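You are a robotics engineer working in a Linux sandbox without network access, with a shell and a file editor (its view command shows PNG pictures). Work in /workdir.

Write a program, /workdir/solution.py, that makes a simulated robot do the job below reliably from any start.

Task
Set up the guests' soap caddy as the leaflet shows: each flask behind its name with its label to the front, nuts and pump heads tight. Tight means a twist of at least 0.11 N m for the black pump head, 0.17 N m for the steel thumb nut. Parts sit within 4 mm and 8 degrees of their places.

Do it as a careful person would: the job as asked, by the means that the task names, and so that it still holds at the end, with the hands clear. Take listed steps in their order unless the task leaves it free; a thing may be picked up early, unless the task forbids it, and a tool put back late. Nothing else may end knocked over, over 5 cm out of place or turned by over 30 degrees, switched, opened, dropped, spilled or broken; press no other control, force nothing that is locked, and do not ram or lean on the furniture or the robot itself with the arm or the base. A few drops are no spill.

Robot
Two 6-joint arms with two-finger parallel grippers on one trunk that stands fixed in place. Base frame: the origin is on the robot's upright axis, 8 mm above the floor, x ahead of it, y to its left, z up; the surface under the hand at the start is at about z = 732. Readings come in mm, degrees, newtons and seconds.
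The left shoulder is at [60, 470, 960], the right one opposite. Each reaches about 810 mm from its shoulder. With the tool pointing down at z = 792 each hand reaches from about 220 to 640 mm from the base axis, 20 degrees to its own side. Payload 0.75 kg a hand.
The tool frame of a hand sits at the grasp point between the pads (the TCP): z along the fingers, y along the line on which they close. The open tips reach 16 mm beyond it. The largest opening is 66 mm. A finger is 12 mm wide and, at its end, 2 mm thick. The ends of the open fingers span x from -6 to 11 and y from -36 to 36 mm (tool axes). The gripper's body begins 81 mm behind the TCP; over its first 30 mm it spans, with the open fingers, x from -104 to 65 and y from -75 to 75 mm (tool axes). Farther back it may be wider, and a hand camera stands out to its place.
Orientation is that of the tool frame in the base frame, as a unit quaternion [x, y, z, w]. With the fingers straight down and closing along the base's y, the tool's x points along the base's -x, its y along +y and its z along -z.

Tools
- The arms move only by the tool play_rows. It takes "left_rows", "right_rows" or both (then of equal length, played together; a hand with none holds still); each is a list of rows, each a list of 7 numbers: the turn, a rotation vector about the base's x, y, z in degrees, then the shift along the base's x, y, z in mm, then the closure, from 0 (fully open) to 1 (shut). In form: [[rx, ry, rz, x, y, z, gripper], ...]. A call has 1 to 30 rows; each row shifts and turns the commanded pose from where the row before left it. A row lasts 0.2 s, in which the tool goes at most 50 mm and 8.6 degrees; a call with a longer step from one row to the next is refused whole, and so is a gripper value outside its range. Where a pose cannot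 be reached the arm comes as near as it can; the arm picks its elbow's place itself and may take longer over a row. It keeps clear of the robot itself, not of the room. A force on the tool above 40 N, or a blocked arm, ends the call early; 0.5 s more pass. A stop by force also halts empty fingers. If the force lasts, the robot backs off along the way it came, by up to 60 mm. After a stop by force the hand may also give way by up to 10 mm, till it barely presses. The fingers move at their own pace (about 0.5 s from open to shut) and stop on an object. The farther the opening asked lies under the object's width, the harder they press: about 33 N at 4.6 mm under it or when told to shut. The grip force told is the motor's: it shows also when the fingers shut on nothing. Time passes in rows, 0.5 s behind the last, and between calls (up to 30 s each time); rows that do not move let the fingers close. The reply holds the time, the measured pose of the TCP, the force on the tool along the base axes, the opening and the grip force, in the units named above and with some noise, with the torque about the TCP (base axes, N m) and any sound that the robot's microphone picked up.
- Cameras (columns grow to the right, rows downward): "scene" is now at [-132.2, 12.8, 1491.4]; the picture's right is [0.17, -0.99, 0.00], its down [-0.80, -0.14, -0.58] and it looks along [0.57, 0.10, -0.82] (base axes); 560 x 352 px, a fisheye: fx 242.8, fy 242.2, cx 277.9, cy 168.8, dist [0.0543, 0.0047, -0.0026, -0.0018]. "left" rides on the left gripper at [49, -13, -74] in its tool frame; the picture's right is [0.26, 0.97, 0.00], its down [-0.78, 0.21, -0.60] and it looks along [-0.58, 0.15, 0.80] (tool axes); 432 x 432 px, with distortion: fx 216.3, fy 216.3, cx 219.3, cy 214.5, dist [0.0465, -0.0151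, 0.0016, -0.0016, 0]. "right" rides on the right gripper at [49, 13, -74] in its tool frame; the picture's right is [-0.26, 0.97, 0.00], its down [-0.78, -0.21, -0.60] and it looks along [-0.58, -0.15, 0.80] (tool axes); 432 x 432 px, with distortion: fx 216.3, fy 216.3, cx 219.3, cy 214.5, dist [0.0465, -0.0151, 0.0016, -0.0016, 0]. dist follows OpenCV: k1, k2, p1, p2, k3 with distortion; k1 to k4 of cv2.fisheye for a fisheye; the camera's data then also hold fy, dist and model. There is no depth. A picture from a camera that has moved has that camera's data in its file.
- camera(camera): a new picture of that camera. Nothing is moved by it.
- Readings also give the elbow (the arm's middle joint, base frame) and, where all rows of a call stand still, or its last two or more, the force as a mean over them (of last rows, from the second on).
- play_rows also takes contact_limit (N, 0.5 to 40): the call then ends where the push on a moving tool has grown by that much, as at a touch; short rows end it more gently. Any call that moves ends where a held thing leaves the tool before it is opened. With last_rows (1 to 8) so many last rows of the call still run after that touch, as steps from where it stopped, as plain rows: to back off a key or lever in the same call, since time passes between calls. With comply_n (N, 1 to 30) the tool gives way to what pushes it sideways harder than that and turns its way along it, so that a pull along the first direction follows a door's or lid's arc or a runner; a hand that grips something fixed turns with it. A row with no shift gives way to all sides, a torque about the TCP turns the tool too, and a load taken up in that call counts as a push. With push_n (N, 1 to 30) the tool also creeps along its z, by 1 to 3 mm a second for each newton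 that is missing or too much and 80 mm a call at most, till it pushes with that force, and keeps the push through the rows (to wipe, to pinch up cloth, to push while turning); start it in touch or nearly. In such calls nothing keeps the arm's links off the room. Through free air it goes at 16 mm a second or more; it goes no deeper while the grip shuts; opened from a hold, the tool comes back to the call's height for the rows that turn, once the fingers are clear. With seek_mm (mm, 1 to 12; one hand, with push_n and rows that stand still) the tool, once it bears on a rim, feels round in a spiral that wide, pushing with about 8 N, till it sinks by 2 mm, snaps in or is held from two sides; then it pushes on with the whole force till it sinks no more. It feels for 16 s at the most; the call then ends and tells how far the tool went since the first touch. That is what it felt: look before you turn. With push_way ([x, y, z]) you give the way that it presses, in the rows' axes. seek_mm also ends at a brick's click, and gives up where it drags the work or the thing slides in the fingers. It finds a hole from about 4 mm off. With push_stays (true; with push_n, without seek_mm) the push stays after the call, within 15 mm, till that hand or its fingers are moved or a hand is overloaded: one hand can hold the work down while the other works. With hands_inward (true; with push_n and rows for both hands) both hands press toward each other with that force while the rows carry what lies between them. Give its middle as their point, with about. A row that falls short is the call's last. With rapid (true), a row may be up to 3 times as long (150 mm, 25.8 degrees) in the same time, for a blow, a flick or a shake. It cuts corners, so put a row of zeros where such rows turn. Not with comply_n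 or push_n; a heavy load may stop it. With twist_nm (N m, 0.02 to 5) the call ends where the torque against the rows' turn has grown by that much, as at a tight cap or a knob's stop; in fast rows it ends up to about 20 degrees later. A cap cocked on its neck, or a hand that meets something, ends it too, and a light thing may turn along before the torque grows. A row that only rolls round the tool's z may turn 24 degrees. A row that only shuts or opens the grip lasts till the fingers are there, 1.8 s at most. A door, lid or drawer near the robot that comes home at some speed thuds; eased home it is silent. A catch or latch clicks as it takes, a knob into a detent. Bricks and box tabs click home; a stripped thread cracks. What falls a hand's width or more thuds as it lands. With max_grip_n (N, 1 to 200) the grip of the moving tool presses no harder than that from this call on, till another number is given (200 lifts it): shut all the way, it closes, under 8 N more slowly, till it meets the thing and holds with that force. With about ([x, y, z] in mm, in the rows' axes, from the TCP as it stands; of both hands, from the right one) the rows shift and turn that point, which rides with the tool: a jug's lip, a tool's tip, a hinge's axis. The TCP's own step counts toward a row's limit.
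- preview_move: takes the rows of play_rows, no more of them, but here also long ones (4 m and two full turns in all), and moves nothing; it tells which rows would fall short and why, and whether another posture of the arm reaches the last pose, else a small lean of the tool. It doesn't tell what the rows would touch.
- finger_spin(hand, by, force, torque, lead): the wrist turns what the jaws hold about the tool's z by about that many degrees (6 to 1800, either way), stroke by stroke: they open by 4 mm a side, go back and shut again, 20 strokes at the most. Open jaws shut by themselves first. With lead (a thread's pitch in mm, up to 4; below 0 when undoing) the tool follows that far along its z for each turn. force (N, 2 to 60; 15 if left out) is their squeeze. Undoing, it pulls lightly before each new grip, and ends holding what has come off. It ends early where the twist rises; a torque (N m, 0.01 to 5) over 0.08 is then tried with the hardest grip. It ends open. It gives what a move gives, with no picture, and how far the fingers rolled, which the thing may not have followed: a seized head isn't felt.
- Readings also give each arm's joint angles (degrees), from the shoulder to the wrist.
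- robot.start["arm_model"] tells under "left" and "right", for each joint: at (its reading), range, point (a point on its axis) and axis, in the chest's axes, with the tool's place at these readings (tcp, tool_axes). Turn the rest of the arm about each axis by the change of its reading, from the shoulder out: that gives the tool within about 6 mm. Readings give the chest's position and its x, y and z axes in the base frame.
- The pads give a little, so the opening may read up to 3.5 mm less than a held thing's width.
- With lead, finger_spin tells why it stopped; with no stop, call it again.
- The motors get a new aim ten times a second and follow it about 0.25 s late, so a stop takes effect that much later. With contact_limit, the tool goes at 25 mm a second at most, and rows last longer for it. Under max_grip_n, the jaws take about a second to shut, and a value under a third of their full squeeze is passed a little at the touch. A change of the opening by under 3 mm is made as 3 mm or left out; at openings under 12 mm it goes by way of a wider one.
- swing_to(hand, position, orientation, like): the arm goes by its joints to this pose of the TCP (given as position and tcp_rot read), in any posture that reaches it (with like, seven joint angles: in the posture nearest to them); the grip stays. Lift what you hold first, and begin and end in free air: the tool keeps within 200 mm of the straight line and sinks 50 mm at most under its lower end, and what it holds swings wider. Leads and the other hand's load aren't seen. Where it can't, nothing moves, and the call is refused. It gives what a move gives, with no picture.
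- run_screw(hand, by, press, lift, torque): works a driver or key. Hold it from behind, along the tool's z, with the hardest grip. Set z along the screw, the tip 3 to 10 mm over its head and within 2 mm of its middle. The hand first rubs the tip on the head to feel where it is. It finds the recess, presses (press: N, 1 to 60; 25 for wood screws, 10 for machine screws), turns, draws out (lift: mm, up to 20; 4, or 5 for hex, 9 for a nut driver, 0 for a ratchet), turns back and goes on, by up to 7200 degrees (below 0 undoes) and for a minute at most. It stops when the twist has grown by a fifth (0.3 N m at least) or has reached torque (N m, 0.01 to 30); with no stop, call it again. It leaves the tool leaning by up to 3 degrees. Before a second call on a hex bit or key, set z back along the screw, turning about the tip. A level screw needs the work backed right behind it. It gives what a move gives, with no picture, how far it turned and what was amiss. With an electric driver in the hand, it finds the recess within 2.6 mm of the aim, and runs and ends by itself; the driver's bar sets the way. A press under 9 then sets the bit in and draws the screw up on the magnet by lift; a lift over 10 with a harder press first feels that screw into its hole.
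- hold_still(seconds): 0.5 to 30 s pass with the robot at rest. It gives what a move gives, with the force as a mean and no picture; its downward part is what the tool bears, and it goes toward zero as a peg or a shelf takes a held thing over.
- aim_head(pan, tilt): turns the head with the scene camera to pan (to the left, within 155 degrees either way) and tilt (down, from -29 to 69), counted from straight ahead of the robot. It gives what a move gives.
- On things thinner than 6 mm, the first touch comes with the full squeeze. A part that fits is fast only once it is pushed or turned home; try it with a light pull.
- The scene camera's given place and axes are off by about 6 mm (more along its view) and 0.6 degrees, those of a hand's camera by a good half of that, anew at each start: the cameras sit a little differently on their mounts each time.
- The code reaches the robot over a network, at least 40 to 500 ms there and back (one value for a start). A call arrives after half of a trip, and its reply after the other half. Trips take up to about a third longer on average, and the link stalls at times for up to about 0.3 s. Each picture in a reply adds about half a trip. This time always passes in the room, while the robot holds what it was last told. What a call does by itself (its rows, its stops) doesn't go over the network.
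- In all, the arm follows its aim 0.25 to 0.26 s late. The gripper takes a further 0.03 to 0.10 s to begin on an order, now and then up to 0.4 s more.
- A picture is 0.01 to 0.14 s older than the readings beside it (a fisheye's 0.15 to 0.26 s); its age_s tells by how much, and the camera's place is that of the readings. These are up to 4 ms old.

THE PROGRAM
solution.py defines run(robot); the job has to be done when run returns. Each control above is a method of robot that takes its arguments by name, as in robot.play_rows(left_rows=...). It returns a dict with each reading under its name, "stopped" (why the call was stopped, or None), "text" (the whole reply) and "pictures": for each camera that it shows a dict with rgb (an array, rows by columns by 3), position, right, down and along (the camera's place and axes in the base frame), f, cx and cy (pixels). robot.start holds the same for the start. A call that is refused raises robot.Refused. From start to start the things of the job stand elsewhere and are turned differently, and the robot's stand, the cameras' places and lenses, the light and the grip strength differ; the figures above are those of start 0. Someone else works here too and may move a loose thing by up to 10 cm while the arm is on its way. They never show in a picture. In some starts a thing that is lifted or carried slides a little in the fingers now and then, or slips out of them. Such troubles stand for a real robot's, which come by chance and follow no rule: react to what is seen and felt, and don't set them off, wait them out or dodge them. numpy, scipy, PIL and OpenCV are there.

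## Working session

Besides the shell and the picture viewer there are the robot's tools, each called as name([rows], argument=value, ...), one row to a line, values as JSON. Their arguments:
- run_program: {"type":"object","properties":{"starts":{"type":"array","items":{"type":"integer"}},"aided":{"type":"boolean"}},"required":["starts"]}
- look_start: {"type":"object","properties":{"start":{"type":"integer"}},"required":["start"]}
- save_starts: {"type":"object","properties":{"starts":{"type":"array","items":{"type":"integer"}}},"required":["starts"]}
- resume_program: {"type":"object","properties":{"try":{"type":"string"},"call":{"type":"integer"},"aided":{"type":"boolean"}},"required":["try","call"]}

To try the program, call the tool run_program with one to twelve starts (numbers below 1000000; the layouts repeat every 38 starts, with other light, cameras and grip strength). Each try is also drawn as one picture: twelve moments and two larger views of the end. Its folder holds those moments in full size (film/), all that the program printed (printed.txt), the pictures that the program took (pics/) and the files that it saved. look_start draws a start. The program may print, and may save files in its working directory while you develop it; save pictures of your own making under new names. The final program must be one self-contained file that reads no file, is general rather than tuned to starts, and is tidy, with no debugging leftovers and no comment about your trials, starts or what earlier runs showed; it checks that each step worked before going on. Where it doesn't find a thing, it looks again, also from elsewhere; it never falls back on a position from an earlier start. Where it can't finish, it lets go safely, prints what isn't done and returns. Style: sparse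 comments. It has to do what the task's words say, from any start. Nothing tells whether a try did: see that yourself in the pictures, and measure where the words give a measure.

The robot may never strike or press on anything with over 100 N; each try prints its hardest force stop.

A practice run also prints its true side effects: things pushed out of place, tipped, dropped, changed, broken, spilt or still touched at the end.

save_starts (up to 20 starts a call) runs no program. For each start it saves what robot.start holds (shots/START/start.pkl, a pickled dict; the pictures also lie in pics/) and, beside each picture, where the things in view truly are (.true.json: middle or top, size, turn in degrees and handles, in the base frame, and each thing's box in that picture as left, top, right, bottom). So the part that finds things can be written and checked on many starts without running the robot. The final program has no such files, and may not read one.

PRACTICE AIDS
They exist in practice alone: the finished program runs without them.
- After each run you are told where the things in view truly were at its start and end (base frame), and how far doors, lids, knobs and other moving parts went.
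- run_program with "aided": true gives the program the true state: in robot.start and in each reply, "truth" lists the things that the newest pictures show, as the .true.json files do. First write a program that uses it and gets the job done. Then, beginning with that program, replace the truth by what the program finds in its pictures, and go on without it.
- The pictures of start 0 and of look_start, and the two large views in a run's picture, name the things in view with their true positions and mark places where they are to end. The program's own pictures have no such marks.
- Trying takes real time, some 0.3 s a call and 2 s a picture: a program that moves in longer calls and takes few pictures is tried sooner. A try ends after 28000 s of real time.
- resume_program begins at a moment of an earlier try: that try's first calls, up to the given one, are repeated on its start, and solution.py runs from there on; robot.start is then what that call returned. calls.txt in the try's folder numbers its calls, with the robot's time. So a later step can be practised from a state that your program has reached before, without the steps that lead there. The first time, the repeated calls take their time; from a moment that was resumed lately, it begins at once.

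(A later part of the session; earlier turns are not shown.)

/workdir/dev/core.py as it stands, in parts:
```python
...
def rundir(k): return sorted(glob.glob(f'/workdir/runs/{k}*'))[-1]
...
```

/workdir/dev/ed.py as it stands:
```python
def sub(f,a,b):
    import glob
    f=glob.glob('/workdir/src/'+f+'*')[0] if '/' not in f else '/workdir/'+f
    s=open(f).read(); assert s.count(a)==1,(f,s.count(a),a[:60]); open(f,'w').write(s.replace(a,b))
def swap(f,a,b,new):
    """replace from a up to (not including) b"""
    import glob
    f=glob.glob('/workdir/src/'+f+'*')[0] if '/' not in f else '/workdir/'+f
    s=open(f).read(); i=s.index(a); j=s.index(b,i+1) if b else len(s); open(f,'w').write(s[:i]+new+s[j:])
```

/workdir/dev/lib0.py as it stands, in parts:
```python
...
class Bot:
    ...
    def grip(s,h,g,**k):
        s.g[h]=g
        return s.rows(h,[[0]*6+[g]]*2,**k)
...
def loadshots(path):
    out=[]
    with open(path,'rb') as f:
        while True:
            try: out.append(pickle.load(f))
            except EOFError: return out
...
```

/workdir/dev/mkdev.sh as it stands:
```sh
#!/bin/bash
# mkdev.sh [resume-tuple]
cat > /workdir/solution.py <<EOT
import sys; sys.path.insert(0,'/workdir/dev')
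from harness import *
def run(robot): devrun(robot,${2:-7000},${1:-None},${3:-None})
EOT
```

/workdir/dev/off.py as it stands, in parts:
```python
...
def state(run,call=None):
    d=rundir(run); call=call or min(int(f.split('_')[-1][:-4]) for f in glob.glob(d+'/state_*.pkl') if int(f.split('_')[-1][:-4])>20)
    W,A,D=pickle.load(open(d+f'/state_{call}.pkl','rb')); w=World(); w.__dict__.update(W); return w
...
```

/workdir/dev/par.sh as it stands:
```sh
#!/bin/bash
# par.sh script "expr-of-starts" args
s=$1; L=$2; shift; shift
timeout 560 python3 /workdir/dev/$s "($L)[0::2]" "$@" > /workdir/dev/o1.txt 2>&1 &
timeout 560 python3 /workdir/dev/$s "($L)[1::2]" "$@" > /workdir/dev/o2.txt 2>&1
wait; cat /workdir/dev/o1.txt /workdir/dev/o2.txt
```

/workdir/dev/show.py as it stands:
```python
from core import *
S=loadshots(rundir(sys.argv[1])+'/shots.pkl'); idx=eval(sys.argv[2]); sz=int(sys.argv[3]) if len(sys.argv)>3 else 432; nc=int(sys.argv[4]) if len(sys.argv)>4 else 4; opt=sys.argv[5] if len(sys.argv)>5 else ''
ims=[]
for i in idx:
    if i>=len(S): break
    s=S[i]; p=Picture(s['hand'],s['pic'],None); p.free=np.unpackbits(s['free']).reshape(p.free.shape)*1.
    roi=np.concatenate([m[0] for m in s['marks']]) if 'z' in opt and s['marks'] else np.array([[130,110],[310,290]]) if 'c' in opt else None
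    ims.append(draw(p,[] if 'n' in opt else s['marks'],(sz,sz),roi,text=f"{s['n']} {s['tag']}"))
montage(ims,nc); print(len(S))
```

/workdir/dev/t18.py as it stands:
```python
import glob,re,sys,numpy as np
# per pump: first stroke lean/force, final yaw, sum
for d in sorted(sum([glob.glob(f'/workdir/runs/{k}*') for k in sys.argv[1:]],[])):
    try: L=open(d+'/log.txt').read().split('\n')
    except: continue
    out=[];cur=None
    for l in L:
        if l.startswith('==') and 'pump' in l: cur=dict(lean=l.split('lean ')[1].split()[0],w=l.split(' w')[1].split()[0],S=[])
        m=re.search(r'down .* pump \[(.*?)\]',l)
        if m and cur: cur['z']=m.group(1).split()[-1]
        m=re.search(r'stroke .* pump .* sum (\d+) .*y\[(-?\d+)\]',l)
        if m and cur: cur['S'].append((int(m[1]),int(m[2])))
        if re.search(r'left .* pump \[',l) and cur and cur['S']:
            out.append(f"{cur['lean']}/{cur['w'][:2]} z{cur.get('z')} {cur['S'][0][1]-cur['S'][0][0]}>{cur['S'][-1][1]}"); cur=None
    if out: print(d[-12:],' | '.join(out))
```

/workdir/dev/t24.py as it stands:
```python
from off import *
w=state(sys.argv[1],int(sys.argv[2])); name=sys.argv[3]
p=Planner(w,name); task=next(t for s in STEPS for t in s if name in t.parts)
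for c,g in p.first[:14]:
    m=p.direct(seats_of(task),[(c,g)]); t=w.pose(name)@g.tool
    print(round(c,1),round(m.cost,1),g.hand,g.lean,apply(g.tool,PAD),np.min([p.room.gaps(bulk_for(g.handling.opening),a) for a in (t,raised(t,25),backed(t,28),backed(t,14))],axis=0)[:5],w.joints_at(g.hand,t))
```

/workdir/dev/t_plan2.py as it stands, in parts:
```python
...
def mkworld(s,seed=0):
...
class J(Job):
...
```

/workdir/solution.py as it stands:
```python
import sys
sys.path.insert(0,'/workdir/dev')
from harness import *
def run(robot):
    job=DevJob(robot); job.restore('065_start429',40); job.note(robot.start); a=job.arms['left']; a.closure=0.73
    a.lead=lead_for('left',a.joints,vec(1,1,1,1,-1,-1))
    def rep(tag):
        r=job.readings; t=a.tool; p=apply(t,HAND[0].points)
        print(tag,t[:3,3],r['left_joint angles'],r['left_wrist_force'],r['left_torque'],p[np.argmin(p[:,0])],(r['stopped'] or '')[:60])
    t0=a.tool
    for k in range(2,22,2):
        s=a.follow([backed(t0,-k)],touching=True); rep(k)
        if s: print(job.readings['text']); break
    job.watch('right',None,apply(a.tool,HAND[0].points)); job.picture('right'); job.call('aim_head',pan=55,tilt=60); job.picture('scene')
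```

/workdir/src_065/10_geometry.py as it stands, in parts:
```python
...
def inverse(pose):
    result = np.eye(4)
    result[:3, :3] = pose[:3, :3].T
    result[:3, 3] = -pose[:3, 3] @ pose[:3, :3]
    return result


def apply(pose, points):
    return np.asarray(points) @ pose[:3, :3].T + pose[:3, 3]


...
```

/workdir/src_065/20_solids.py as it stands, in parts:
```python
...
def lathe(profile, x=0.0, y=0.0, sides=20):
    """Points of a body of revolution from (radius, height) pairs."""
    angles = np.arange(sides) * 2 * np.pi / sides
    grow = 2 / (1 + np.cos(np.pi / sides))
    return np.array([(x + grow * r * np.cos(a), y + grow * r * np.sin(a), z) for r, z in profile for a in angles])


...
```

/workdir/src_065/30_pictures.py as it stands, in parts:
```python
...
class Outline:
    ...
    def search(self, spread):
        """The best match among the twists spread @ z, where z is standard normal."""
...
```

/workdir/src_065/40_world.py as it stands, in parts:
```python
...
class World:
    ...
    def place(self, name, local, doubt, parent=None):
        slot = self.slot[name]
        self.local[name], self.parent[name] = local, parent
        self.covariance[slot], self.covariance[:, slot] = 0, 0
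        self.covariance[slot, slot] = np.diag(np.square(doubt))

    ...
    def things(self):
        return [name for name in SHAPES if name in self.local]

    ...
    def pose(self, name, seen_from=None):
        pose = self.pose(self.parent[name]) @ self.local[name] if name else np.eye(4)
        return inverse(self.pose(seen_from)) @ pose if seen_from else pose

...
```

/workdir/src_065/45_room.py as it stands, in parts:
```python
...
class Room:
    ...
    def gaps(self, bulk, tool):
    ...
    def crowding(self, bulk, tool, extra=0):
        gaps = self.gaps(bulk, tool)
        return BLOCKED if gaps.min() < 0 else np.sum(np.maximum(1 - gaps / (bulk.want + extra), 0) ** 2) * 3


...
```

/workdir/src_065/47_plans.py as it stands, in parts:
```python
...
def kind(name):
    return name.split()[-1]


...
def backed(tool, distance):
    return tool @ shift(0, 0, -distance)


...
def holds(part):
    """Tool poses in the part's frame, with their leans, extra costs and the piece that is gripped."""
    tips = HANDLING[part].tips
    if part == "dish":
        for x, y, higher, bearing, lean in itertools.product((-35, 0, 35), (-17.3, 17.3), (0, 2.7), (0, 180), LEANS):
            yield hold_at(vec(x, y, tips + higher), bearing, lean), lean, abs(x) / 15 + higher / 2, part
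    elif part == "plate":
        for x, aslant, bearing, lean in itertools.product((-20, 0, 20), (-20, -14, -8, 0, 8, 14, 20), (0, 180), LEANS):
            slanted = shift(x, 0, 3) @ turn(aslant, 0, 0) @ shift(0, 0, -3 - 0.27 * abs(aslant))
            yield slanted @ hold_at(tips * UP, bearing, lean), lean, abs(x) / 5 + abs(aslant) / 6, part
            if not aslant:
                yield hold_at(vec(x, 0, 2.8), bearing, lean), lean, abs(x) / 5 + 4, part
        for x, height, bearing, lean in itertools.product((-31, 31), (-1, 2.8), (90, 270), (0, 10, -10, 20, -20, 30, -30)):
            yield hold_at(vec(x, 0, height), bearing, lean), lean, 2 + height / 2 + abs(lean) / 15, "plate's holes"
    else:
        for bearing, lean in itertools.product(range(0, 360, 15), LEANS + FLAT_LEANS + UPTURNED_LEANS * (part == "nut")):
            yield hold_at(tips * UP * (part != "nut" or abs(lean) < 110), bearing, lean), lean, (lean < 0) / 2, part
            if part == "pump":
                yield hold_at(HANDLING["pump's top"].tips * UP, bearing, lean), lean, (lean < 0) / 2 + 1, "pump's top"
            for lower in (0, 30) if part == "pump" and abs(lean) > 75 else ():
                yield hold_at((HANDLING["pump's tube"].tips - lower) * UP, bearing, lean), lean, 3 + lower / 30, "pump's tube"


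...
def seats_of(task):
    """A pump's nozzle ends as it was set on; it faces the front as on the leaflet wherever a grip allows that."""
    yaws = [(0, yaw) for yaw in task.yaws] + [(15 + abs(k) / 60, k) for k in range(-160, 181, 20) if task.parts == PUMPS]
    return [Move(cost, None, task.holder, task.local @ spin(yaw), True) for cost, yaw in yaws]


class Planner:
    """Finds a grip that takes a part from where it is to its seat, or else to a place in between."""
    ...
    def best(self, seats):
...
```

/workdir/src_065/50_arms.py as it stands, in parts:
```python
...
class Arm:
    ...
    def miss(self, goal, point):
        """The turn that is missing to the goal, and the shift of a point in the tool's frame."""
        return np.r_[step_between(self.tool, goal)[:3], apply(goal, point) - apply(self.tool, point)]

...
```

```bash
cd /workdir/dev; cat > t25.py <<'E'
from off import *
w=state('065_start429',40); print(w.pose('pink flask')[:3,3],w.pose('dish')[:3,3])
err=w.pose('dish')[:3,3]-vec(234,435,731.3)
top=lathe([(11.9,142)],sides=12)+vec(356,396,731)+err
for c in loadshots(rundir('066_start429')+'/calls.pkl')[:10]:
    t=c[4]['left']; r=c[3]; F=np.array(r['left_wrist_force']); T=np.array(r['left_torque'])*1000
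    q=apply(inverse(t),top); 
    pl=bulk_for(18).planes[:5]; G=(pl[...,:3]@q.T+pl[...,3:]).max(1).min(1)
    print(c[0],F[2],G, q.mean(0))
print(q)
print(apply(inverse(t),t[:3,3]+np.cross(F,T)/F.dot(F)))
E
timeout 100 python3 t25.py; timeout 100 python3 show.py 066_start429 "[0,1]" 860 2 n
```

```text
[356.3 404.5 729.3] [232.5 439.3 729.3]
41 4.0 [13.9 30.5 25.9 34.5 49.8] [ -41.1   69.6 -126. ]
42 8.7 [13.8 29.1 24.8 33.1 50.2] [ -41.6   68.3 -125.8]
43 14.2 [14.  28.4 24.2 32.4 50.3] [ -41.7   67.5 -126. ]
44 19.3 [14.1 28.7 24.5 32.7 50.4] [ -41.8   67.8 -126. ]
45 22.0 [14.7 27.8 24.1 31.8 51.6] [ -43.    66.9 -126.7]
46 27.6 [15.2 26.8 23.4 30.8 52. ] [ -43.5   65.9 -127.1]
47 30.7 [15.5 26.4 23.  30.4 52. ] [ -43.5   65.5 -127.3]
48 34.5 [15.9 24.4 21.7 28.4 53.2] [ -44.7   63.5 -127.8]
49 38.7 [15.9 24.2 21.4 28.2 53.2] [ -44.7   63.2 -127.7]
50 7.2 [15.7 23.  21.  27.  54.9] [ -46.4   62.  -127.4]
[[ -52.8   72.2 -128.9]
 [ -47.1   74.1 -127. ]
 [ -41.3   72.8 -125.2]
 [ -36.8   68.6 -124. ]
 [ -34.9   62.6 -123.7]
 [ -36.1   56.5 -124.4]
 [ -40.    51.9 -125.9]
 [ -45.7   50.  -127.8]
 [ -51.5   51.3 -129.6]
 [ -56.    55.5 -130.8]
 [ -57.9   61.5 -131.1]
 [ -56.7   67.6 -130.4]]
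[-70.1  71.9 -77.3]
2
```

View /workdir/pics/m.png

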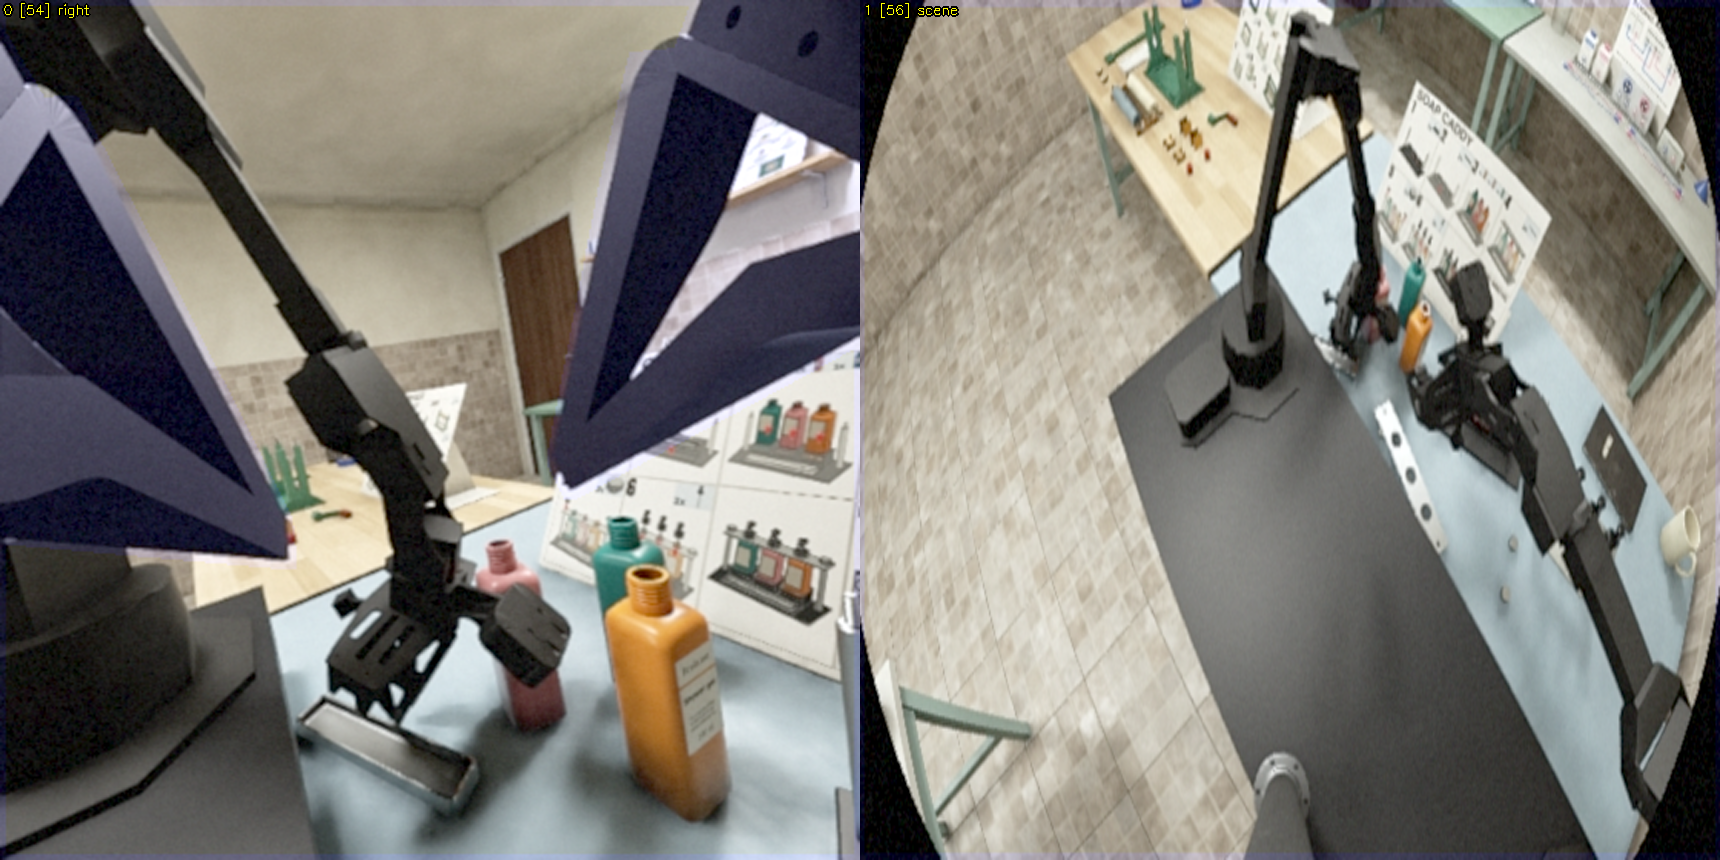

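```bash
cd /workdir/dev; ./mkdev.sh; cat t_plan2.py
```

```text
from core import *
from lay import layout
def mkworld(s,seed=0):
    w=World(); L=layout(s); P=true_poses([t for t in L if not t['tilt']]); z=P['caddy'][2,3]; w.local['table']=shift(0,0,z); rng=np.random.default_rng(s+seed)
    for h in HANDS: w.offsets[h]=rng.normal(size=6)*ARM_DOUBT[:6]; w.read(h,park_pose(h))
    if 'stand' in P: P['stand']=P['stand']
    for k,p in P.items(): w.place(k,shift(0,0,-z)@p,(.05,.05,2,4,4,.1),'table')
    for k in PUMPS:
        if k in P and 'stand' in P: w.attach(k,'stand')
    w.table_edge=np.float32([[130,-700],[130,700],[900,700],[900,-700]]).reshape(-1,1,2)
    return w
class J(Job):
    def __init__(self,w): self.world=w; self.done={}; self.setbacks=Counter(); self.turned={}; self.grips={}
def simulate(w,only=None,verbose=False):
    j=J(w); out=[]
    for step in STEPS:
        while waiting:=[t for t in step if t.title not in j.done]:
            task=min(waiting,key=j.precedence); names=[k for k in task.parts if k not in j.done.values()]; known=[k for k in names if k in w.local]
            name=min(known,key=lambda k:j.miss(k,task)[2]) if known else names[0]; txt=[]; worst=0
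            if known and (not only or kind(name) in only):
                for _ in range(4):
                    pl=Planner(w,name); m=pl.best(seats_of(task))
                    if not m.grip: txt.append(f'NONE{len(pl.first)}'); worst=99; break
                    txt.append(f'{m.grip.hand[0]}{m.grip.lean}w{m.grip.handling.width:.0f}{m.holder[0]}/{m.cost:.0f}'); w.place(name,m.local,np.ones(6),m.holder); worst=max(worst,m.cost)
                    if m.final: break
                else: txt.append('LOOP'); worst=99
            w.place(name,task.local,np.ones(6),task.holder)
            if kind(name) in THREADS and (not only or kind(name) in only):
                options=[(c,g._replace(tool=raised(g.tool,1.5))) for c,g in ways_to_hold(name) if 0<=g.lean<55]; A=[]
                for yaw in (0,100,220) if name in PUMPS else (0,):
                    w.place(name,task.local@shift(0,0,-6)@spin(yaw),np.ones(6),task.holder); g,a=best_stroke(w,name,options,700); A.append(a)
                txt.append(f'S{g.hand[0]}{g.lean}:{min(A):.0f}'); worst=max(worst,99*(min(A)<40))
                w.place(name,task.local@shift(0,0,-6),np.ones(6),task.holder)
            if worst>7 or verbose: out.append(task.title.replace('pump head on the ','P')[:5]+' '+','.join(txt))
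            j.done[task.title]=name
    return out
if __name__=='__main__':
    for s in eval(sys.argv[1]):
        t0=time.time(); w=mkworld(s); p=w.pose('plate')[:2,3]; out=simulate(w,sys.argv[2:])
        if out: print(s,s%38,p.round(),' | '.join(out),f'{time.time()-t0:.0f}s',flush=True)
```

```bash
cd /workdir/dev; cat > t26.py <<'E'
from t_plan2 import *
import core
def tight(w,only):
    j=J(w); out=[]
    for step in STEPS:
        while waiting:=[t for t in step if t.title not in j.done]:
            task=min(waiting,key=j.precedence); names=[k for k in task.parts if k not in j.done.values()]; known=[k for k in names if k in w.local]
            name=min(known,key=lambda k:j.miss(k,task)[2]) if known else names[0]
            if known and kind(name) in only:
                for _ in range(3):
                    pl=Planner(w,name); m=pl.best(seats_of(task))
                    if not m.grip: out.append(name+' NONE'); break
                    G=[]
                    for pose in (w.pose(name),w.pose(m.holder)@m.local):
                        t=pose@m.grip.tool; best=(99,'',0)
                        for k in w.things():
                            if k==name: continue
                            P=apply(w.pose(k),POINTS[k])
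                            for b in (0,10,20,30,45):
                                q=bulk_for(m.grip.handling.opening).planes[:5]@inverse(backed(t,b)); g=(q[...,:3]@P.T+q[...,3:]).max(1).min(1); best=min(best,(round(float(g.min())),k[:6],int(g.argmin())))
                        G.append(best)
                    if min(G)[0]<9: out.append(f'{name[:6]} {m.grip.hand[0]}{m.grip.lean} x{apply(m.grip.tool,PAD)[0]:.0f} {m.holder[0]}/{m.cost:.0f} {G}')
                    w.place(name,m.local,np.ones(6),m.holder)
                    if m.final: break
            w.place(name,task.local,np.ones(6),task.holder); j.done[task.title]=name
    return out
for s in eval(sys.argv[1]):
    out=tight(mkworld(s),sys.argv[2:])
    if out: print(s,s%38,' | '.join(out),flush=True)
E
time ./par.sh t26.py "range(0,38)" dish flask plate nut | cut -c1-260
```

```text
0 0 dish r38 x0 c/3 [(28, 'plate', 4), (-2, 'caddy', 0)]
8 8 dish l38 x0 c/2 [(25, 'pink f', 0), (-2, 'caddy', 0)]
12 12 dish l38 x0 c/2 [(69, 'teal f', 3), (-2, 'caddy', 0)]
26 26 dish l20 x0 c/4 [(25, 'orange', 0), (6, 'caddy', 4)]
28 28 dish l10 x-35 c/6 [(15, 'orange', 0), (6, 'caddy', 4)]
13 13 dish l0 x0 c/1 [(8, 'pink f', 3), (45, 'caddy', 4)]
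19 19 dish l-20 x-35 c/6 [(61, 'teal f', 0), (2, 'caddy', 2)]
25 25 dish l-20 x-35 c/5 [(25, 'teal f', 3), (2, 'caddy', 2)]
real	0m58.216s
user	1m50.720s
sys	0m0.242s
```

```bash
cd /workdir/dev; cat > e11.py <<'E'
from ed import *
sub('47',"itertools.product((-35, 0, 35), (-17.3, 17.3)","itertools.product((-55, -35, 0, 35, 55), (-17.3, 17.3)")
sub('45',"""        return BLOCKED if gaps.min() < 0 else np.sum(np.maximum(1 - gaps / (bulk.want + extra), 0) ** 2) * 3""",
"""        grazing = np.maximum(5 - gaps[:len(HAND)], 0).sum() / 2
        return BLOCKED if gaps.min() < 0 else np.sum(np.maximum(1 - gaps / (bulk.want + extra), 0) ** 2) * 3 + grazing""")
E
python3 e11.py; timeout 200 python3 t24.py 065_start429 32 dish; timeout 200 python3 t24.py 065_start429 66 dish;  timeout 200 python3 t24.py 054_start391 32 dish
```

```text
8.3 8.3 left 0 [-35.  -17.3  15.5] [ 4.2 18.1 30.9 21.  19.3] [-17.6  13.4 149.7   4.4  15.8  39.5]
9.3 9.3 left 0 [-35.  -17.3  12.8] [ 4.2 18.1 29.1 21.  19.3] [-17.5  14.1 149.7   4.5  15.1  39.4]
9.3 9.3 left -20 [  0.  -17.3  16.9] [ 2.9 18.1 19.8 21.  22.5] [-23.3  18.7 143.9  24.5  34.6  15.4]
10.0 10.0 left -20 [  0.  -17.3  14.2] [ 2.  17.6 19.  21.  21.1] [-23.3  19.3 143.9  24.9  34.   15. ]
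10.3 10.3 left 0 [-35.  -17.3  15.5] [ 2.8 26.4 32.9  9.6 16. ] [ -16.2   13.   150.7    4.4   15.3 -139.2]
11.0 1000.0 left -38 [-55.   17.3  14.5] [ 3.6 28.8 38.9 12.5 36.9] [-40.4  32.2 125.5  17.2  58.5   6.6]
11.8 1000.0 left -30 [-55.   17.3  17.2] [ 3.6 32.5 36.2 26.5 30.9] [-38.8  26.7 131.   16.7  50.5   8.2]
11.8 1000.0 left -38 [-55.   17.3  17.2] [ 3.6 30.5 39.5 12.8 38.1] [-40.4  31.7 125.6  17.1  58.9   6.8]
12.1 1000.0 left -30 [-55.   17.3  14.5] [ 3.6 33.2 35.6 25.1 29.6] [-38.8  27.3 130.9  16.8  50.    8. ]
12.5 26.8 left -20 [-55.   17.3  14.2] [ 2.7 28.3 32.  40.  18.7] [-36.3  21.7 137.7  15.9  38.8  10.8]
13.1 24.6 left -20 [-55.   17.3  16.9] [ 1.8 28.8 31.6 40.  20.1] [-36.3  21.1 137.8  15.7  39.4  11. ]
7.2 7.2 left 0 [-35.  -17.3  12.8] [ 5.  18.3 29.4 21.2 19.5] [-17.6  13.7 149.8   4.2  15.5  39.8]
7.4 7.4 left 0 [-35.  -17.3  15.5] [ 5.  18.3 31.4 21.2 19.6] [-17.6  13.  149.8   4.1  16.2  39.8]
8.0 8.0 left -20 [  0.  -17.3  16.9] [ 3.6 18.3 20.4 21.2 23.5] [-23.4  18.3 144.1  24.2  34.8  15.9]
8.3 8.3 left 20 [  0.  -17.3  14.2] [ 2.7 25.8 23.9 28.4 16.2] [ -22.4   17.9  145.1   25.2   34.  -164.2]
8.7 8.7 left -20 [  0.  -17.3  14.2] [ 2.7 18.2 19.7 21.2 22.1] [-23.4  18.9 144.   24.5  34.3  15.5]
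8.8 8.8 left 0 [-35.  -17.3  15.5] [ 3.5 26.7 33.6 10.3 16.2] [ -16.4   12.5  150.9    4.2   15.6 -139. ]
10.1 10.1 left 20 [  0.  -17.3  16.9] [ 1.8 26.2 24.8 30.9 16.2] [ -22.4   17.3  145.2   24.8   34.6 -163.8]
10.1 1000.0 left -38 [-55.   17.3  14.5] [ 3.8 28.7 38.8 12.6 37.9] [-40.4  31.9 125.7  17.2  58.7   6.9]
11.0 1000.0 left -30 [-55.   17.3  14.5] [ 3.8 33.3 35.6 25.  30.7] [-38.8  26.9 131.1  16.8  50.2   8.3]
11.1 1000.0 left -30 [-55.   17.3  17.2] [ 3.8 33.3 36.2 26.4 32. ] [-38.8  26.4 131.2  16.7  50.6   8.5]
11.3 1000.0 left -38 [-55.   17.3  17.2] [ 3.8 30.4 39.5 13.3 39.1] [-40.4  31.4 125.8  17.1  59.1   7. ]
12.1 23.0 left -20 [-55.   17.3  16.9] [ 1.8 29.6 31.6 40.  21.1] [-36.2  20.7 138.   15.6  39.6  11.3]
12.2 26.0 left -20 [-55.   17.3  14.2] [ 2.7 28.9 32.  40.  19.7] [-36.2  21.3 137.9  15.8  39.1  11.1]
7.5 7.5 left -10 [  0.  -17.3  16.3] [ 0.1 24.4 31.4 20.9 18. ] [-18.   11.2 149.4  18.9  26.6  26.1]
8.3 8.3 left 10 [  0.  -17.3  16.3] [ 0.1 19.1 36.1 28.3 16.7] [ -16.7   10.5  150.4   19.6   26.3 -153.4]
8.8 8.8 left 0 [-35.  -17.3  12.8] [ 3.2 18.  29.2 20.9 19.2] [-17.8  11.1 149.5   3.9  18.3  40.2]
8.8 8.8 left 0 [-35.  -17.3  12.8] [ 2.4 25.7 31.2 16.7 15.9] [ -16.5   10.7  150.5    4.2   17.7 -138.9]
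9.4 9.4 left 0 [-35.  -17.3  15.5] [ 2.4 25.7 32.8 19.4 15.9] [ -16.5    9.9  150.6    4.2   18.5 -138.8]
9.4 1000.0 left -38 [-55.   17.3  14.5] [ 3.5 28.5 38.1 12.6 39.6] [-40.6  30.  125.7  17.3  60.4   7. ]
9.4 9.4 left 0 [-35.  -17.3  15.5] [ 3.2 18.  30.4 20.9 19.2] [-17.8  10.4 149.5   3.9  19.   40.2]
9.8 1000.0 left -30 [-55.   17.3  14.5] [ 3.5 34.3 35.9 24.8 33. ] [-39.1  25.  131.1  16.7  52.1   8.5]
10.3 1000.0 left -30 [-55.   17.3  17.2] [ 3.5 33.7 36.5 26.5 33.7] [-39.1  24.4 131.1  16.6  52.5   8.6]
10.5 1000.0 left -38 [-55.   17.3  17.2] [ 3.5 30.1 38.7 13.  40. ] [-40.6  29.5 125.8  17.2  60.8   7.1]
10.8 25.0 left -20 [-55.   17.3  14.2] [ 2.1 30.6 32.1 40.  23.3] [-36.5  19.2 137.7  15.5  41.2  11.5]
10.9 10.9 left 20 [  0.  -17.3  16.9] [ 2.4 24.7 23.4 34.8 15.9] [ -22.7   14.9  145.    24.1   37.  -162.7]
11.0 11.0 left 20 [  0.  -17.3  14.2] [ 2.4 24.1 23.  34.4 15.9] [ -22.6   15.6  144.9   24.4   36.4 -163.1]
11.7 11.7 left -20 [  0.  -17.3  16.9] [ 2.  17.4 18.8 20.9 27.7] [-23.6  15.9 143.9  23.4  37.1  16.9]
```

```bash
cd /workdir/dev; cat > e12.py <<'E'
from ed import *
sub('47',"itertools.product((-55, -35, 0, 35, 55), (-17.3, 17.3)","itertools.product((-35, 0, 35), (-17.3, 17.3)")
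E
python3 e12.py; cat > t27.py <<'E'
import glob,re,sys
for f in sorted(sum((glob.glob(f'/workdir/runs/{p}*/log.txt') for p in sys.argv[2:]),[])):
    cur=None; out={}
    for l in open(f):
        m=re.search(r'stroke (\w+) '+sys.argv[1]+r' (\w+) w[\d.]+ +(FIRM)? *(-?\d+)/(\d+) sum (\d+) +(STOP)? *Tz (-?[\d.]+) g(\d+) y\[(-?\d+)?',l)
        if m and int(m[6])>(600 if sys.argv[1]=='pump' else 2050): out.setdefault(m[1],[m[2]+' g'+m[9]]).append(('F' if m[3] else 's')+('!' if m[7] else str(round(float(m[8])*100)))+f':{m[10]}')
    for k,v in out.items(): print(f.split('/')[3][9:],' '.join(v[:16]),len(v)-1 if len(v)>16 else '')
E
python3 t27.py pump 064 065 | cut -c1-150
```

```text
404 r0 g32 s!:-4 F!:1 F!:1 
404 r0 g31 s!:-9 F!:-4 F!:-4 
404 r0 g32 s!:-8 F!:-2 F!:-1 
412 l0 g33 s!:-7 F!:0 F!:1 
412 l20 g33 s9:-118 s8:-51 s!:-11 F!:-9 F!:-5 
412 r30 g33 s16:-116 s!:-7 F!:-5 F!:-4 
416 l0 g32 s!:-14 F22:-4 F!:-1 F!:-1 
416 l20 g33 s10:-80 s!:-28 F29:-15 F!:-13 F!:-13 
416 r30 g33 s14:-129 s16:-23 s!:-12 F!:-4 F!:-4 
418 r45 g23 s18:-70 s!:-7 F!:-2 F!:-2 
418 r0 g22 s!:-4 F!:-2 F!:1 
419 r0 g23 s!:-9 F!:-4 F10:-1 F24:-1 F!:-2 F!:-2 
419 r0 g23 s!:-9 F13:-6 F16:-2 F19:-2 F10:-2 s!:-3 F18:-2 s!:-3 F15:-2 s!:-3 F16:-2 s!:-3 F18:-2 F!:-3 F13:-2 32
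419 r0 g22 s!:-6 F!:-1 F16:-2 F21:-1 F18:-2 F22:-1 s!:-1 F18:-2 s!:-3 F!:-2 F18:-1 s!:-1 F!:-2 F!:-1 
420 l0 g33 s!:-11 F!:-3 F!:-4 
420 l0 g33 s!:-7 F!:0 F!:0 
422 l0 g33 s!:-10 F!:-3 F!:-3 F!:-3 F!:-3 F!:-3 F!:-3 F!:-3 F!:-3 F!:-2 F!:-2 F!:-3 F!:-3 
422 r38 g33 s23:-22 F23:-9 F!:-3 F!:-3 
422 r20 g33 s11:-97 s24:-8 F!:-3 F!:-3 
423 r30 g26 s14:-27 s!:-12 F36:-1 F37:-1 F!:-1 F!:-1 
423 r0 g27 s!:-15 F!:-5 F!:-5 
423 r0 g27 s!:-8 F!:-2 F!:-1 
424 l30 g32 s14:-35 s!:-9 F!:-8 F!:-6 
424 r45 g33 s15:-101 s29:-18 F23:-6 F!:-5 F!:-6 
424 r30 g32 s9:-122 s14:-9 F7:4 F24:17 F!:28 F!:28 
425 l0 g24 s!:-4 F!:2 F20:2 F!:2 F!:2 
425 l20 g24 s13:-108 s18:-21 s!:-8 F26:0 F!:-1 F23:0 F!:-1 F!:-1 
425 l38 g24 s17:-87 s7:-43 s29:-20 F22:-10 F14:-10 F17:-10 F10:-10 s!:-9 F!:-9 F!:-10 
427 r0 g21 s!:-9 F17:-3 F26:-3 F!:-3 F!:-3 
427 r0 g22 s!:-9 F23:-9 F26:-9 F!:-3 F!:-3 
427 r0 g21 s19:-6 F17:-1 F26:-1 F18:-1 F!:-1 F!:-1 
426 l45 g33 s8:-67 s27:-7 F!:-5 F!:1 
426 r30 g33 s14:-116 s27:-5 F!:-1 F!:-1 
426 r0 g33 s!:-6 F!:-6 F!:-1 
429 l0 g21 s!:-11 F14:-9 F10:-10 F12:-8 F20:-8 s!:-5 F!:-2 F24:-2 s!:-3 F13:-3 s!:-2 F18:-3 F25:-3 F18:-3 F!:-3 46
429 l0 g21 s!:-6 F20:-2 F16:-2 F17:-2 F17:-2 s!:-3 F16:-2 s!:-1 F19:-2 s!:-1 F10:-1 s12:-2 F!:-2 F21:-2 F24:-2 31
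429 l20 g21 s12:-89 s6:-15 s27:5 F!:14 F!:13 
430 l30 g33 s9:-97 s24:-14 F28:-2 F!:0 F!:1 
430 r30 g33 s12:-114 s29:-5 F!:-1 F!:-1 
430 r10 g33 s5:-122 s!:-10 F!:-4 F!:-4 
431 l10 g32 s4:-38 s20:-12 F!:-6 F!:-5 
431 l20 g33 s5:-73 s16:-21 s31:-8 F!:-6 F!:-4 
431 r30 g33 s23:-18 F25:-6 F!:-5 F!:-4 
432 l0 g25 s22:-6 F18:-2 F22:-2 F!:-1 F!:-1 
432 l10 g25 s6:-105 s4:-45 s25:-13 F23:-4 F20:-4 F!:-4 F!:-4 
432 r30 g24 s19:-24 s!:-11 F28:-4 F!:-4 F!:-5 
433 l30 g33 s14:-101 s26:-8 F!:-2 F!:-2 
433 l45 g32 s14:-55 s17:-11 F!:-4 F!:-4 
433 r45 g33 s11:-76 s4:-34 F11:-23 F17:-10 F!:0 F!:0 
434 l20 g33 s13:-78 s22:-12 F!:-10 F!:-8 
434 r38 g33 s16:-115 s11:-25 s!:-8 F!:-7 F!:-2 
434 r30 g32 s14:-113 s!:-9 F!:-5 F!:-5 
435 l30 g27 s15:-102 s19:-16 F27:-4 F!:-3 F!:-3 
435 r0 g26 s!:-12 F20:-3 F!:-2 F!:-2 
435 r0 g27 s!:3 F!:6 F!:8 
436 l30 g33 s11:-89 s!:-12 F!:-10 F!:-6 
436 r45 g33 s18:-120 s21:-24 s!:-10 F!:1 F!:1 
436 r45 g33 s13:-95 s30:-7 F!:-2 F!:-2 
437 r38 g24 s18:-51 s18:-17 F!:-11 F!:-6 
437 r20 g24 s15:-26 s!:-11 F!:-8 F!:-1 
437 r0 g24 s!:-10 F!:-3 F24:-3 F!:-3 F!:-3 
438 l0 g33 s!:-6 F!:1 F!:1 
438 l0 g33 s22:0 F!:5 F!:4 
438 l10 g34 s6:-71 s11:-27 s25:-6 F!:-4 F!:1 
```

```bash
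cd /workdir/dev; python3 t27.py nut 065 | cut -c1-170; python3 t18.py 065 | cut -c1-200 | tail -14
```

```text
426 l30 g34 s8:42 s18:74 F22:75 F17:76 F17:77 F20:78 
426 r0 g33 s4:-23 s!:56 F29:70 F27:71 F28:72 F26:73 
428 l0 g23 s!:46 F14:57 F15:58 F8:58 F14:58 F12:58 F14:57 
429 l0 g21 s11:-23 F15:-22 F12:-22 F15:-22 F12:-21 
429 l45 g21 s18:-40 F10:-8 F18:8 F!:9 F17:9 F22:10 F10:10 F23:10 F7:11 F18:11 F12:11 F13:11 
430 l20 g33 s10:-106 s!:-3 F!:-3 F!:-3 F!:-2 F21:-1 
430 r0 g33 s!:71 F22:81 F21:82 F24:83 F22:84 
431 l0 g33 s!:4 F22:8 F22:9 F21:10 F17:10 
431 r20 g33 s10:98 s!:148 F15:157 F22:158 F23:160 F21:161 
432 l0 g24 s!:48 F14:53 F13:54 F15:54 F11:54 
432 r20 g24 s9:50 s!:110 F16:117 F18:117 F16:118 F18:118 
433 l0 g33 s!:-28 F21:-19 F24:-18 F20:-17 F22:-16 
433 r30 g33 s9:169 s!:-129 F21:-125 F23:-124 F22:-123 F!:-123 
434 l0 g33 s!:-86 F!:-82 F24:-76 F23:-76 F!:-76 
434 r10 g33 s6:104 s!:141 F20:150 F27:150 F27:151 F24:152 
435 l0 g27 s!:-111 F22:-102 F19:-102 F20:-101 F22:-100 
435 r0 g27 s!:89 F!:92 F22:93 F!:93 F23:94 
436 l10 g33 s18:157 F!:157 F!:157 F18:157 F!:158 
436 r30 g32 s9:62 s!:88 F17:97 F18:97 F20:98 F!:99 
437 l38 g24 s16:-136 s!:-106 F16:-103 F16:-101 F22:-101 F19:-100 
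437 r0 g24 s15:73 F20:74 F16:75 F17:76 F24:76 
438 l0 g32 s!:74 F19:83 F20:83 F18:84 F23:85 
438 l30 g34 s7:9 s!:80 F27:89 F25:89 F17:93 F18:93 
065_start426 52/31 z1.7 0>1 | 30/31 z0.7 -3>-1 | 20/31 z1.2 -4>-1
065_start429 30/31 z1.4 -5>-2 | 70/31 z-0.2 -4>-1 | 52/31 z0.4 10>13
065_start430 52/31 z1. 0>1 | 38/31 z0.2 -2>-1 | 20/31 z1.2 -6>-4
065_start431 52/21 z1.5 -8>-5 | 45/31 z0.5 -5>-4 | 30/31 z1.1 -7>-4
065_start432 38/31 z1. -4>-1 | 52/21 z1.2 -8>-4 | 30/31 z0.5 -6>-5
065_start433 52/31 z1.7 -5>-2 | 45/31 z0.6 -5>-4 | 70/31 z1.5 2>0
065_start434 38/31 z1.1 -3>-8 | 52/31 z0.3 -3>-2 | 30/31 z1.3 -6>-5
065_start435 20/31 z1.5 -5>-3 | 10/31 z1. -3>-2 | 52/31 z0.9 5>8
065_start436 70/21 z0.6 -7>-6 | 52/31 z0.8 -2>1 | 38/31 z1.1 -5>-2
065_start437 45/31 z1.4 -8>-6 | 45/31 z1.6 -5>-1 | 10/31 z0.9 -7>-3
065_start438 30/31 z1.1 -4>1 | 45/31 z0.5 4>4 | 70/31 z1. -2>1
```

```bash
cd /workdir/dev; cat > t28.py <<'E'
import glob,re,sys
R=[]
for f in sorted(sum((glob.glob(f'/workdir/runs/{p}*/log.txt') for p in sys.argv[1:]),[])):
    out={}
    for l in open(f):
        m=re.search(r'stroke (\w+) nut (\w+) w[\d.]+ +(FIRM)? *(-?\d+)/(\d+) sum (\d+) +(STOP)? *Tz (-?[\d.]+) g(\d+) y\[(-?\d+)',l)
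        if m: out.setdefault(m[1],[]).append(m)
    for k,v in out.items():
        y0=int(v[0][10])-int(v[0][4]); w=lambda m:(int(m[10])-y0+180)%360-180
        if len(v)>6: R.append((int(v[-1][9]),f.split('/')[3][9:],v[-1][2],' '.join(('F' if m[3] else 's')+('!' if m[7] else str(round(float(m[8])*100)))+f':{w(m)}' for m in v if int(m[6])>2100)))
for r in sorted(R): print(*r)
E
python3 t28.py 062 063 064 065 | cut -c1-110
```

```text
21 427 l0 s3:-13 s!:0 F16:7 F15:6 F12:7 F13:8
21 427 r0 s3:-3 F14:4 F16:4 F16:5 F14:5
21 429 l0 s11:3 F15:4 F12:4 F15:4 F12:5
21 429 l30 s18:-43 F10:-11 F18:5 F!:6 F17:6 F22:7 F10:7 F23:7 F7:8 F18:8 F12:8 F13:8
21 596 l38 s10:-51 s22:2 F12:5 F14:5 F10:7 F14:7 F14:7 F15:8
21 596 r0 s!:-5 F23:6 F17:6 F18:7 F16:7
22 411 l0 s4:-21 F8:11 F14:15 F16:16 F13:17 F17:18
22 411 r0 s16:-2 s!:-5 F15:4 F19:4 F12:4 F18:5
22 418 l20 s23:4 F10:4 F!:7 F13:7 F15:8 F12:8 F16:9
22 418 r0 s!:-4 F15:2 F16:3 F15:4 F14:4
22 428 l0 s!:-7 F14:4 F15:5 F8:5 F14:5 F12:5 F14:4
23 419 r0 s8:1 F12:2 F17:3 F14:2 F14:3
23 419 r10 s15:-77 s!:-31 F14:-25 F14:-25 F15:-25 F8:-24 F15:-24 F16:-23
24 402 l0 s!:0 F20:4 F20:5 F20:6 F20:6
24 402 r20 s16:4 F18:6 F12:7 F16:12 F15:12
24 425 l0 s5:0 F14:5 F13:5 F15:5 F12:6
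24 425 l30 s16:-39 s!:2 F15:2 F18:3 F10:3 F10:4 s!:4 F8:4 s9:4 F17:7 F9:8 F12:8 F12:8 F14:8 F12:8
24 432 l0 s!:-3 F14:2 F13:3 F15:3 F11:3
24 432 r10 s!:-4 F16:3 F18:3 F16:4 F18:4
24 437 l30 s16:-30 s!:0 F16:3 F16:5 F22:5 F19:6
24 437 r0 s15:4 F20:5 F16:6 F17:7 F24:7
27 423 l20 s13:-3 s!:1 F22:7 F16:9 F21:10 F18:10
27 423 r0 s!:-2 F25:6 F24:7 F!:7 F23:8
27 435 l0 s!:1 F22:10 F19:10 F20:11 F22:12
27 435 r0 s!:2 F!:5 F22:6 F!:6 F23:7
28 409 l0 s!:0 F15:6 F17:7 F16:7 F22:8
28 409 r20 s12:-12 s!:-1 F14:4 F17:5 F16:6 F16:6
28 413 l0 s!:4 F22:10 F23:11 F20:11 F22:11
28 413 r0 s17:5 F23:7 F19:8 F!:8 F!:9
32 404 r0 s!:4 F17:10 F20:11 F30:12 F26:13
32 404 r10 s!:5 F23:8 F!:8 F21:9 F21:9
32 405 l0 s!:1 F22:9 F24:10 F23:11 F22:12
32 405 r10 s17:6 F21:10 F!:10 F22:11 F27:12
32 407 l52 s13:-66 s17:-18 F0:4 F4:30 F8:55 F17:66 F!:67 F10:69 F!:69 F26:83 F!:83 F26:83 F24:83 F25:85 F23:85
32 416 l0 s!:-7 F!:2 F25:9 F27:10 F24:11
32 422 l0 s!:-45 F24:-44 F23:-44 F!:-42 F24:-43
33 386 l10 s!:-2 F!:6 F24:9 F!:12 F!:12
33 386 r0 s!:8 F26:13 F30:13 F!:14 F!:14
33 403 l0 s!:6 F21:9 F24:10 F20:10 F21:11
33 403 r10 s!:-2 F23:8 F12:9 F!:9 F20:9
33 406 l20 s20:-2 F21:10 F!:10 F18:11 F15:12
33 406 r0 s22:4 F!:5 F32:8 F29:9 F24:10
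33 407 r0 s!:-2 F19:10 F23:11 F21:12 F15:13
33 408 l0 s!:1 F22:8 F21:9 F17:13 F6:13 F22:14 F18:14
33 408 r10 s!:2 F19:9 F19:9 F17:10 F18:10
33 410 l10 s!:6 F21:12 F22:13 F21:14 F!:14
33 410 r10 s!:5 F26:8 F22:9 F!:10 F18:11
33 412 l0 s!:0 F24:8 F24:8 F19:8 F21:9
33 412 l0 s!:6 F20:8 F18:9 F22:9 F18:10
33 412 r0 s!:-6 F22:7 F21:7 F!:8 F22:9
33 412 r0 s!:3 F21:6 F!:6 F23:7 F22:8
33 414 l0 s!:1 F19:6 F15:8 F21:9 F21:10
33 414 l0 s!:2 F17:10 F21:11 F17:11 F20:11
33 414 r0 s!:-48 F22:-39 F19:-38 F17:-38 F!:-37
33 414 r0 s!:-5 F20:9 F21:10 F18:10 F23:11
33 416 l0 s!:-67 F!:-62 F!:-62 F!:-61 F23:-59
33 420 l0 s!:0 F20:9 F!:10 F22:10 F!:11
33 420 l10 s!:-2 F!:5 F24:9 F22:10 F19:11
33 421 l0 s!:-6 F23:7 F17:8 F16:9 F16:10
33 421 l20 s12:-56 s!:0 F!:10 F14:11 F21:11 F12:12
33 422 r0 s!:3 F18:8 F20:8 F22:9 F24:10
33 422 r0 s!:90 F23:90 F17:90 F19:90 F21:90
33 424 l10 s!:9 F21:12 F!:13 F!:12 F!:12
33 424 r10 s!:7 F!:7 F!:7 F!:7 F!:7
33 426 l20 s8:-27 s18:5 F22:6 F17:7 F17:8 F20:9
33 426 r0 s!:-4 F29:10 F27:11 F28:12 F26:13
33 430 l10 s!:8 F!:8 F!:8 F!:9 F21:10
33 430 r0 s!:-1 F22:9 F21:10 F24:11 F22:12
33 431 l0 s!:0 F22:4 F22:5 F21:6 F17:6
33 431 r10 s10:-50 s!:0 F15:9 F22:10 F23:12 F21:13
33 433 l0 s!:1 F21:10 F24:11 F20:12 F22:13
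33 433 r20 s9:-57 s!:5 F21:9 F23:10 F22:11 F!:11
33 434 l0 s!:1 F!:5 F24:11 F23:11 F!:11
33 434 r10 s6:-38 s!:-1 F20:8 F27:8 F27:9 F24:10
33 436 l10 s18:8 F!:8 F!:8 F18:8 F!:9
33 436 r20 s9:-28 s!:-2 F17:7 F18:7 F20:8 F!:9
33 438 l0 s!:1 F19:10 F20:10 F18:11 F23:12
33 438 l20 s!:-2 F27:7 F25:7 F17:11 F18:11
```

```bash
cd /workdir; grep -l rapid dev/*.py src_old*/*.py 2>/dev/null; grep -h rapid dev/*.py | cut -c1-220 | head -20; grep -il "rapid" runs/*/printed.txt | head
```

```text
dev/x_tight3.py
            else: a.play([np.r_[23*w.reading[h][:3,2],0,0,0]],rapid=True)
runs/045_start384/printed.txt
```

```bash
cd /workdir; cat dev/x_tight3.py; ls dev/x_*; ls runs | grep '^04[2-9]\|^05[01]' | tr '\n' ' '; head -c 2500 runs/045_start384/printed.txt
```

```text
import sys; sys.path.insert(0,'/workdir/dev')
from harness import *
class Stop(Exception): pass
class J(DevJob):
    def stroke(self,name,task,hand,angle,firmly=False):
        if self.turned[task.title]>2100: raise Stop(name,hand)
        return super().stroke(name,task,hand,min(angle,2150-self.turned[task.title]),firmly)
def run(robot):
    out=sys.stdout; sys.stdout=open('log.txt','w',buffering=1)
    watchdog(2500); job=J(robot); job.restore('041_start386',270); w=job.world
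    try: job.work()
    except Stop as e: nut,h=e.args
    a=job.arms[h]; g=job.grips[h]
    def yaw():
        y=[int(t['yaw']) for t in job.truth if 'bottle caddy' in t['name'] or 'nut' in t['name'] and t['centre'][2]>850]; return int(wrap(y[0]-y[-1]))
    y0=yaw()-list(job.turned.values())[0]; print('lean',g.lean,file=out)
    for N,kinds in [(10,'ss'),(15,'ss'),(20,'ssffff'),(25,'ss'),(200,'ssfff')]:
        o=[]
        for k in kinds:
            a.open_to(30,max_grip_n=N); g,_=job.grip_anew(nut,g,40,True); a.open_to(0)
            if k=='s': job.swing(nut,h,20,0,touching=True,pace=5)
            else: a.play([np.r_[23*w.reading[h][:3,2],0,0,0]],rapid=True)
            o.append(f'{k}{wrap(yaw()-y0):.0f}:{a.twist}')
        print(N,job.readings[h+'_grip_force'],*o,file=out)
    job.withdraw(h)
dev/x_nut.py
dev/x_tight.py
dev/x_tight2.py
dev/x_tight3.py
042_start384 043_start384 044_start384 045_start384 046_start384 047_start384 048_start384 049_start384 050_start384 051_start386 run -73 -142 T 0.1 0.13 0.09 F 1 -2 0 23.0 24.2 [-1.7 -1.1 10.9] 
t9 -73 -143 T 0.16 0.18 0.15 F 0 1 1 22.9 24.1 [-0.1 -0.4 14.1] 
t6 -73 -143 T 0.09 0.1 0.11 F -7 7 0 22.8 24.0 [ 1.7  0.6 11.9] 
t1.5 -73 -144 T 0.15 0.1 0.12 F 0 -2 2 22.6 24.1 [1.1 0.1 9. ] 
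lean45 -73 -144 T -0.02 0.04 0.02 F -3 3 1 22.8 24.3 [ 0.6  0.8 13.8] 
fast -73 -153 T 0.19 0.16 0.1 F -5 2 4 22.3 23.9 [4.4 0.3 9.1] 
tilt6 -73 -153 T 0.14 0.12 0.13 F 5 -8 9 23.2 24.0 [1.3 0.5 9.9] 
dx3 -73 -159 T 0.16 0.17 0.13 F -5 5 0 22.9 24.0 [3.1 1.1 9.2] 
dx-3 -73 -167 T 0.22 0.19 0.14 F 2 2 6 22.6 24.1 [-1.9 -1.2  9.2] 
roll -73 -167 T 0.16 0.13 0.12 F 0 -2 2 23.0 23.8 [ 0.3 -0.8  9.3] 
Traceback (most recent call last):
  File "solution.py", line 23, in run
    z=w.reading[h][:3,2]; a.play([np.r_[z*(23,45)[pace],0,0,0],np.zeros(6)],**({'rapid':True} if pace else {}))
                          ~~~~~~^^^^^^^^^^^^^^^^^^^^^^^^^^^^^^^^^^^^^^^^^^^^^^^^^^^^^^^^^^^^^^^^^^^^^^^^^^^^^^^
  File "/workdir/src/50_arms.py", line 35, in play
    stopped = self.rig.call("play_rows", **{self.hand + "_rows": rows[first:first + 30]}, **options)
  File "/workdir/dev/harness.py", line 7, in call
    super().call(control,**k); r=self.readings
    ~~~~~~~~~~~~^^^^^^^^^^^^^
  File "/workdir/src/50_arms.py", line 171, in call
    self.note(getattr(self.robot, control)(**arguments))
              ~~~~~~~~~~~~~~~~~~~~~~~~~~~~^^^^^^^^^^^^^
Refused: row 1 steps farther than a row can; nothing moved
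```

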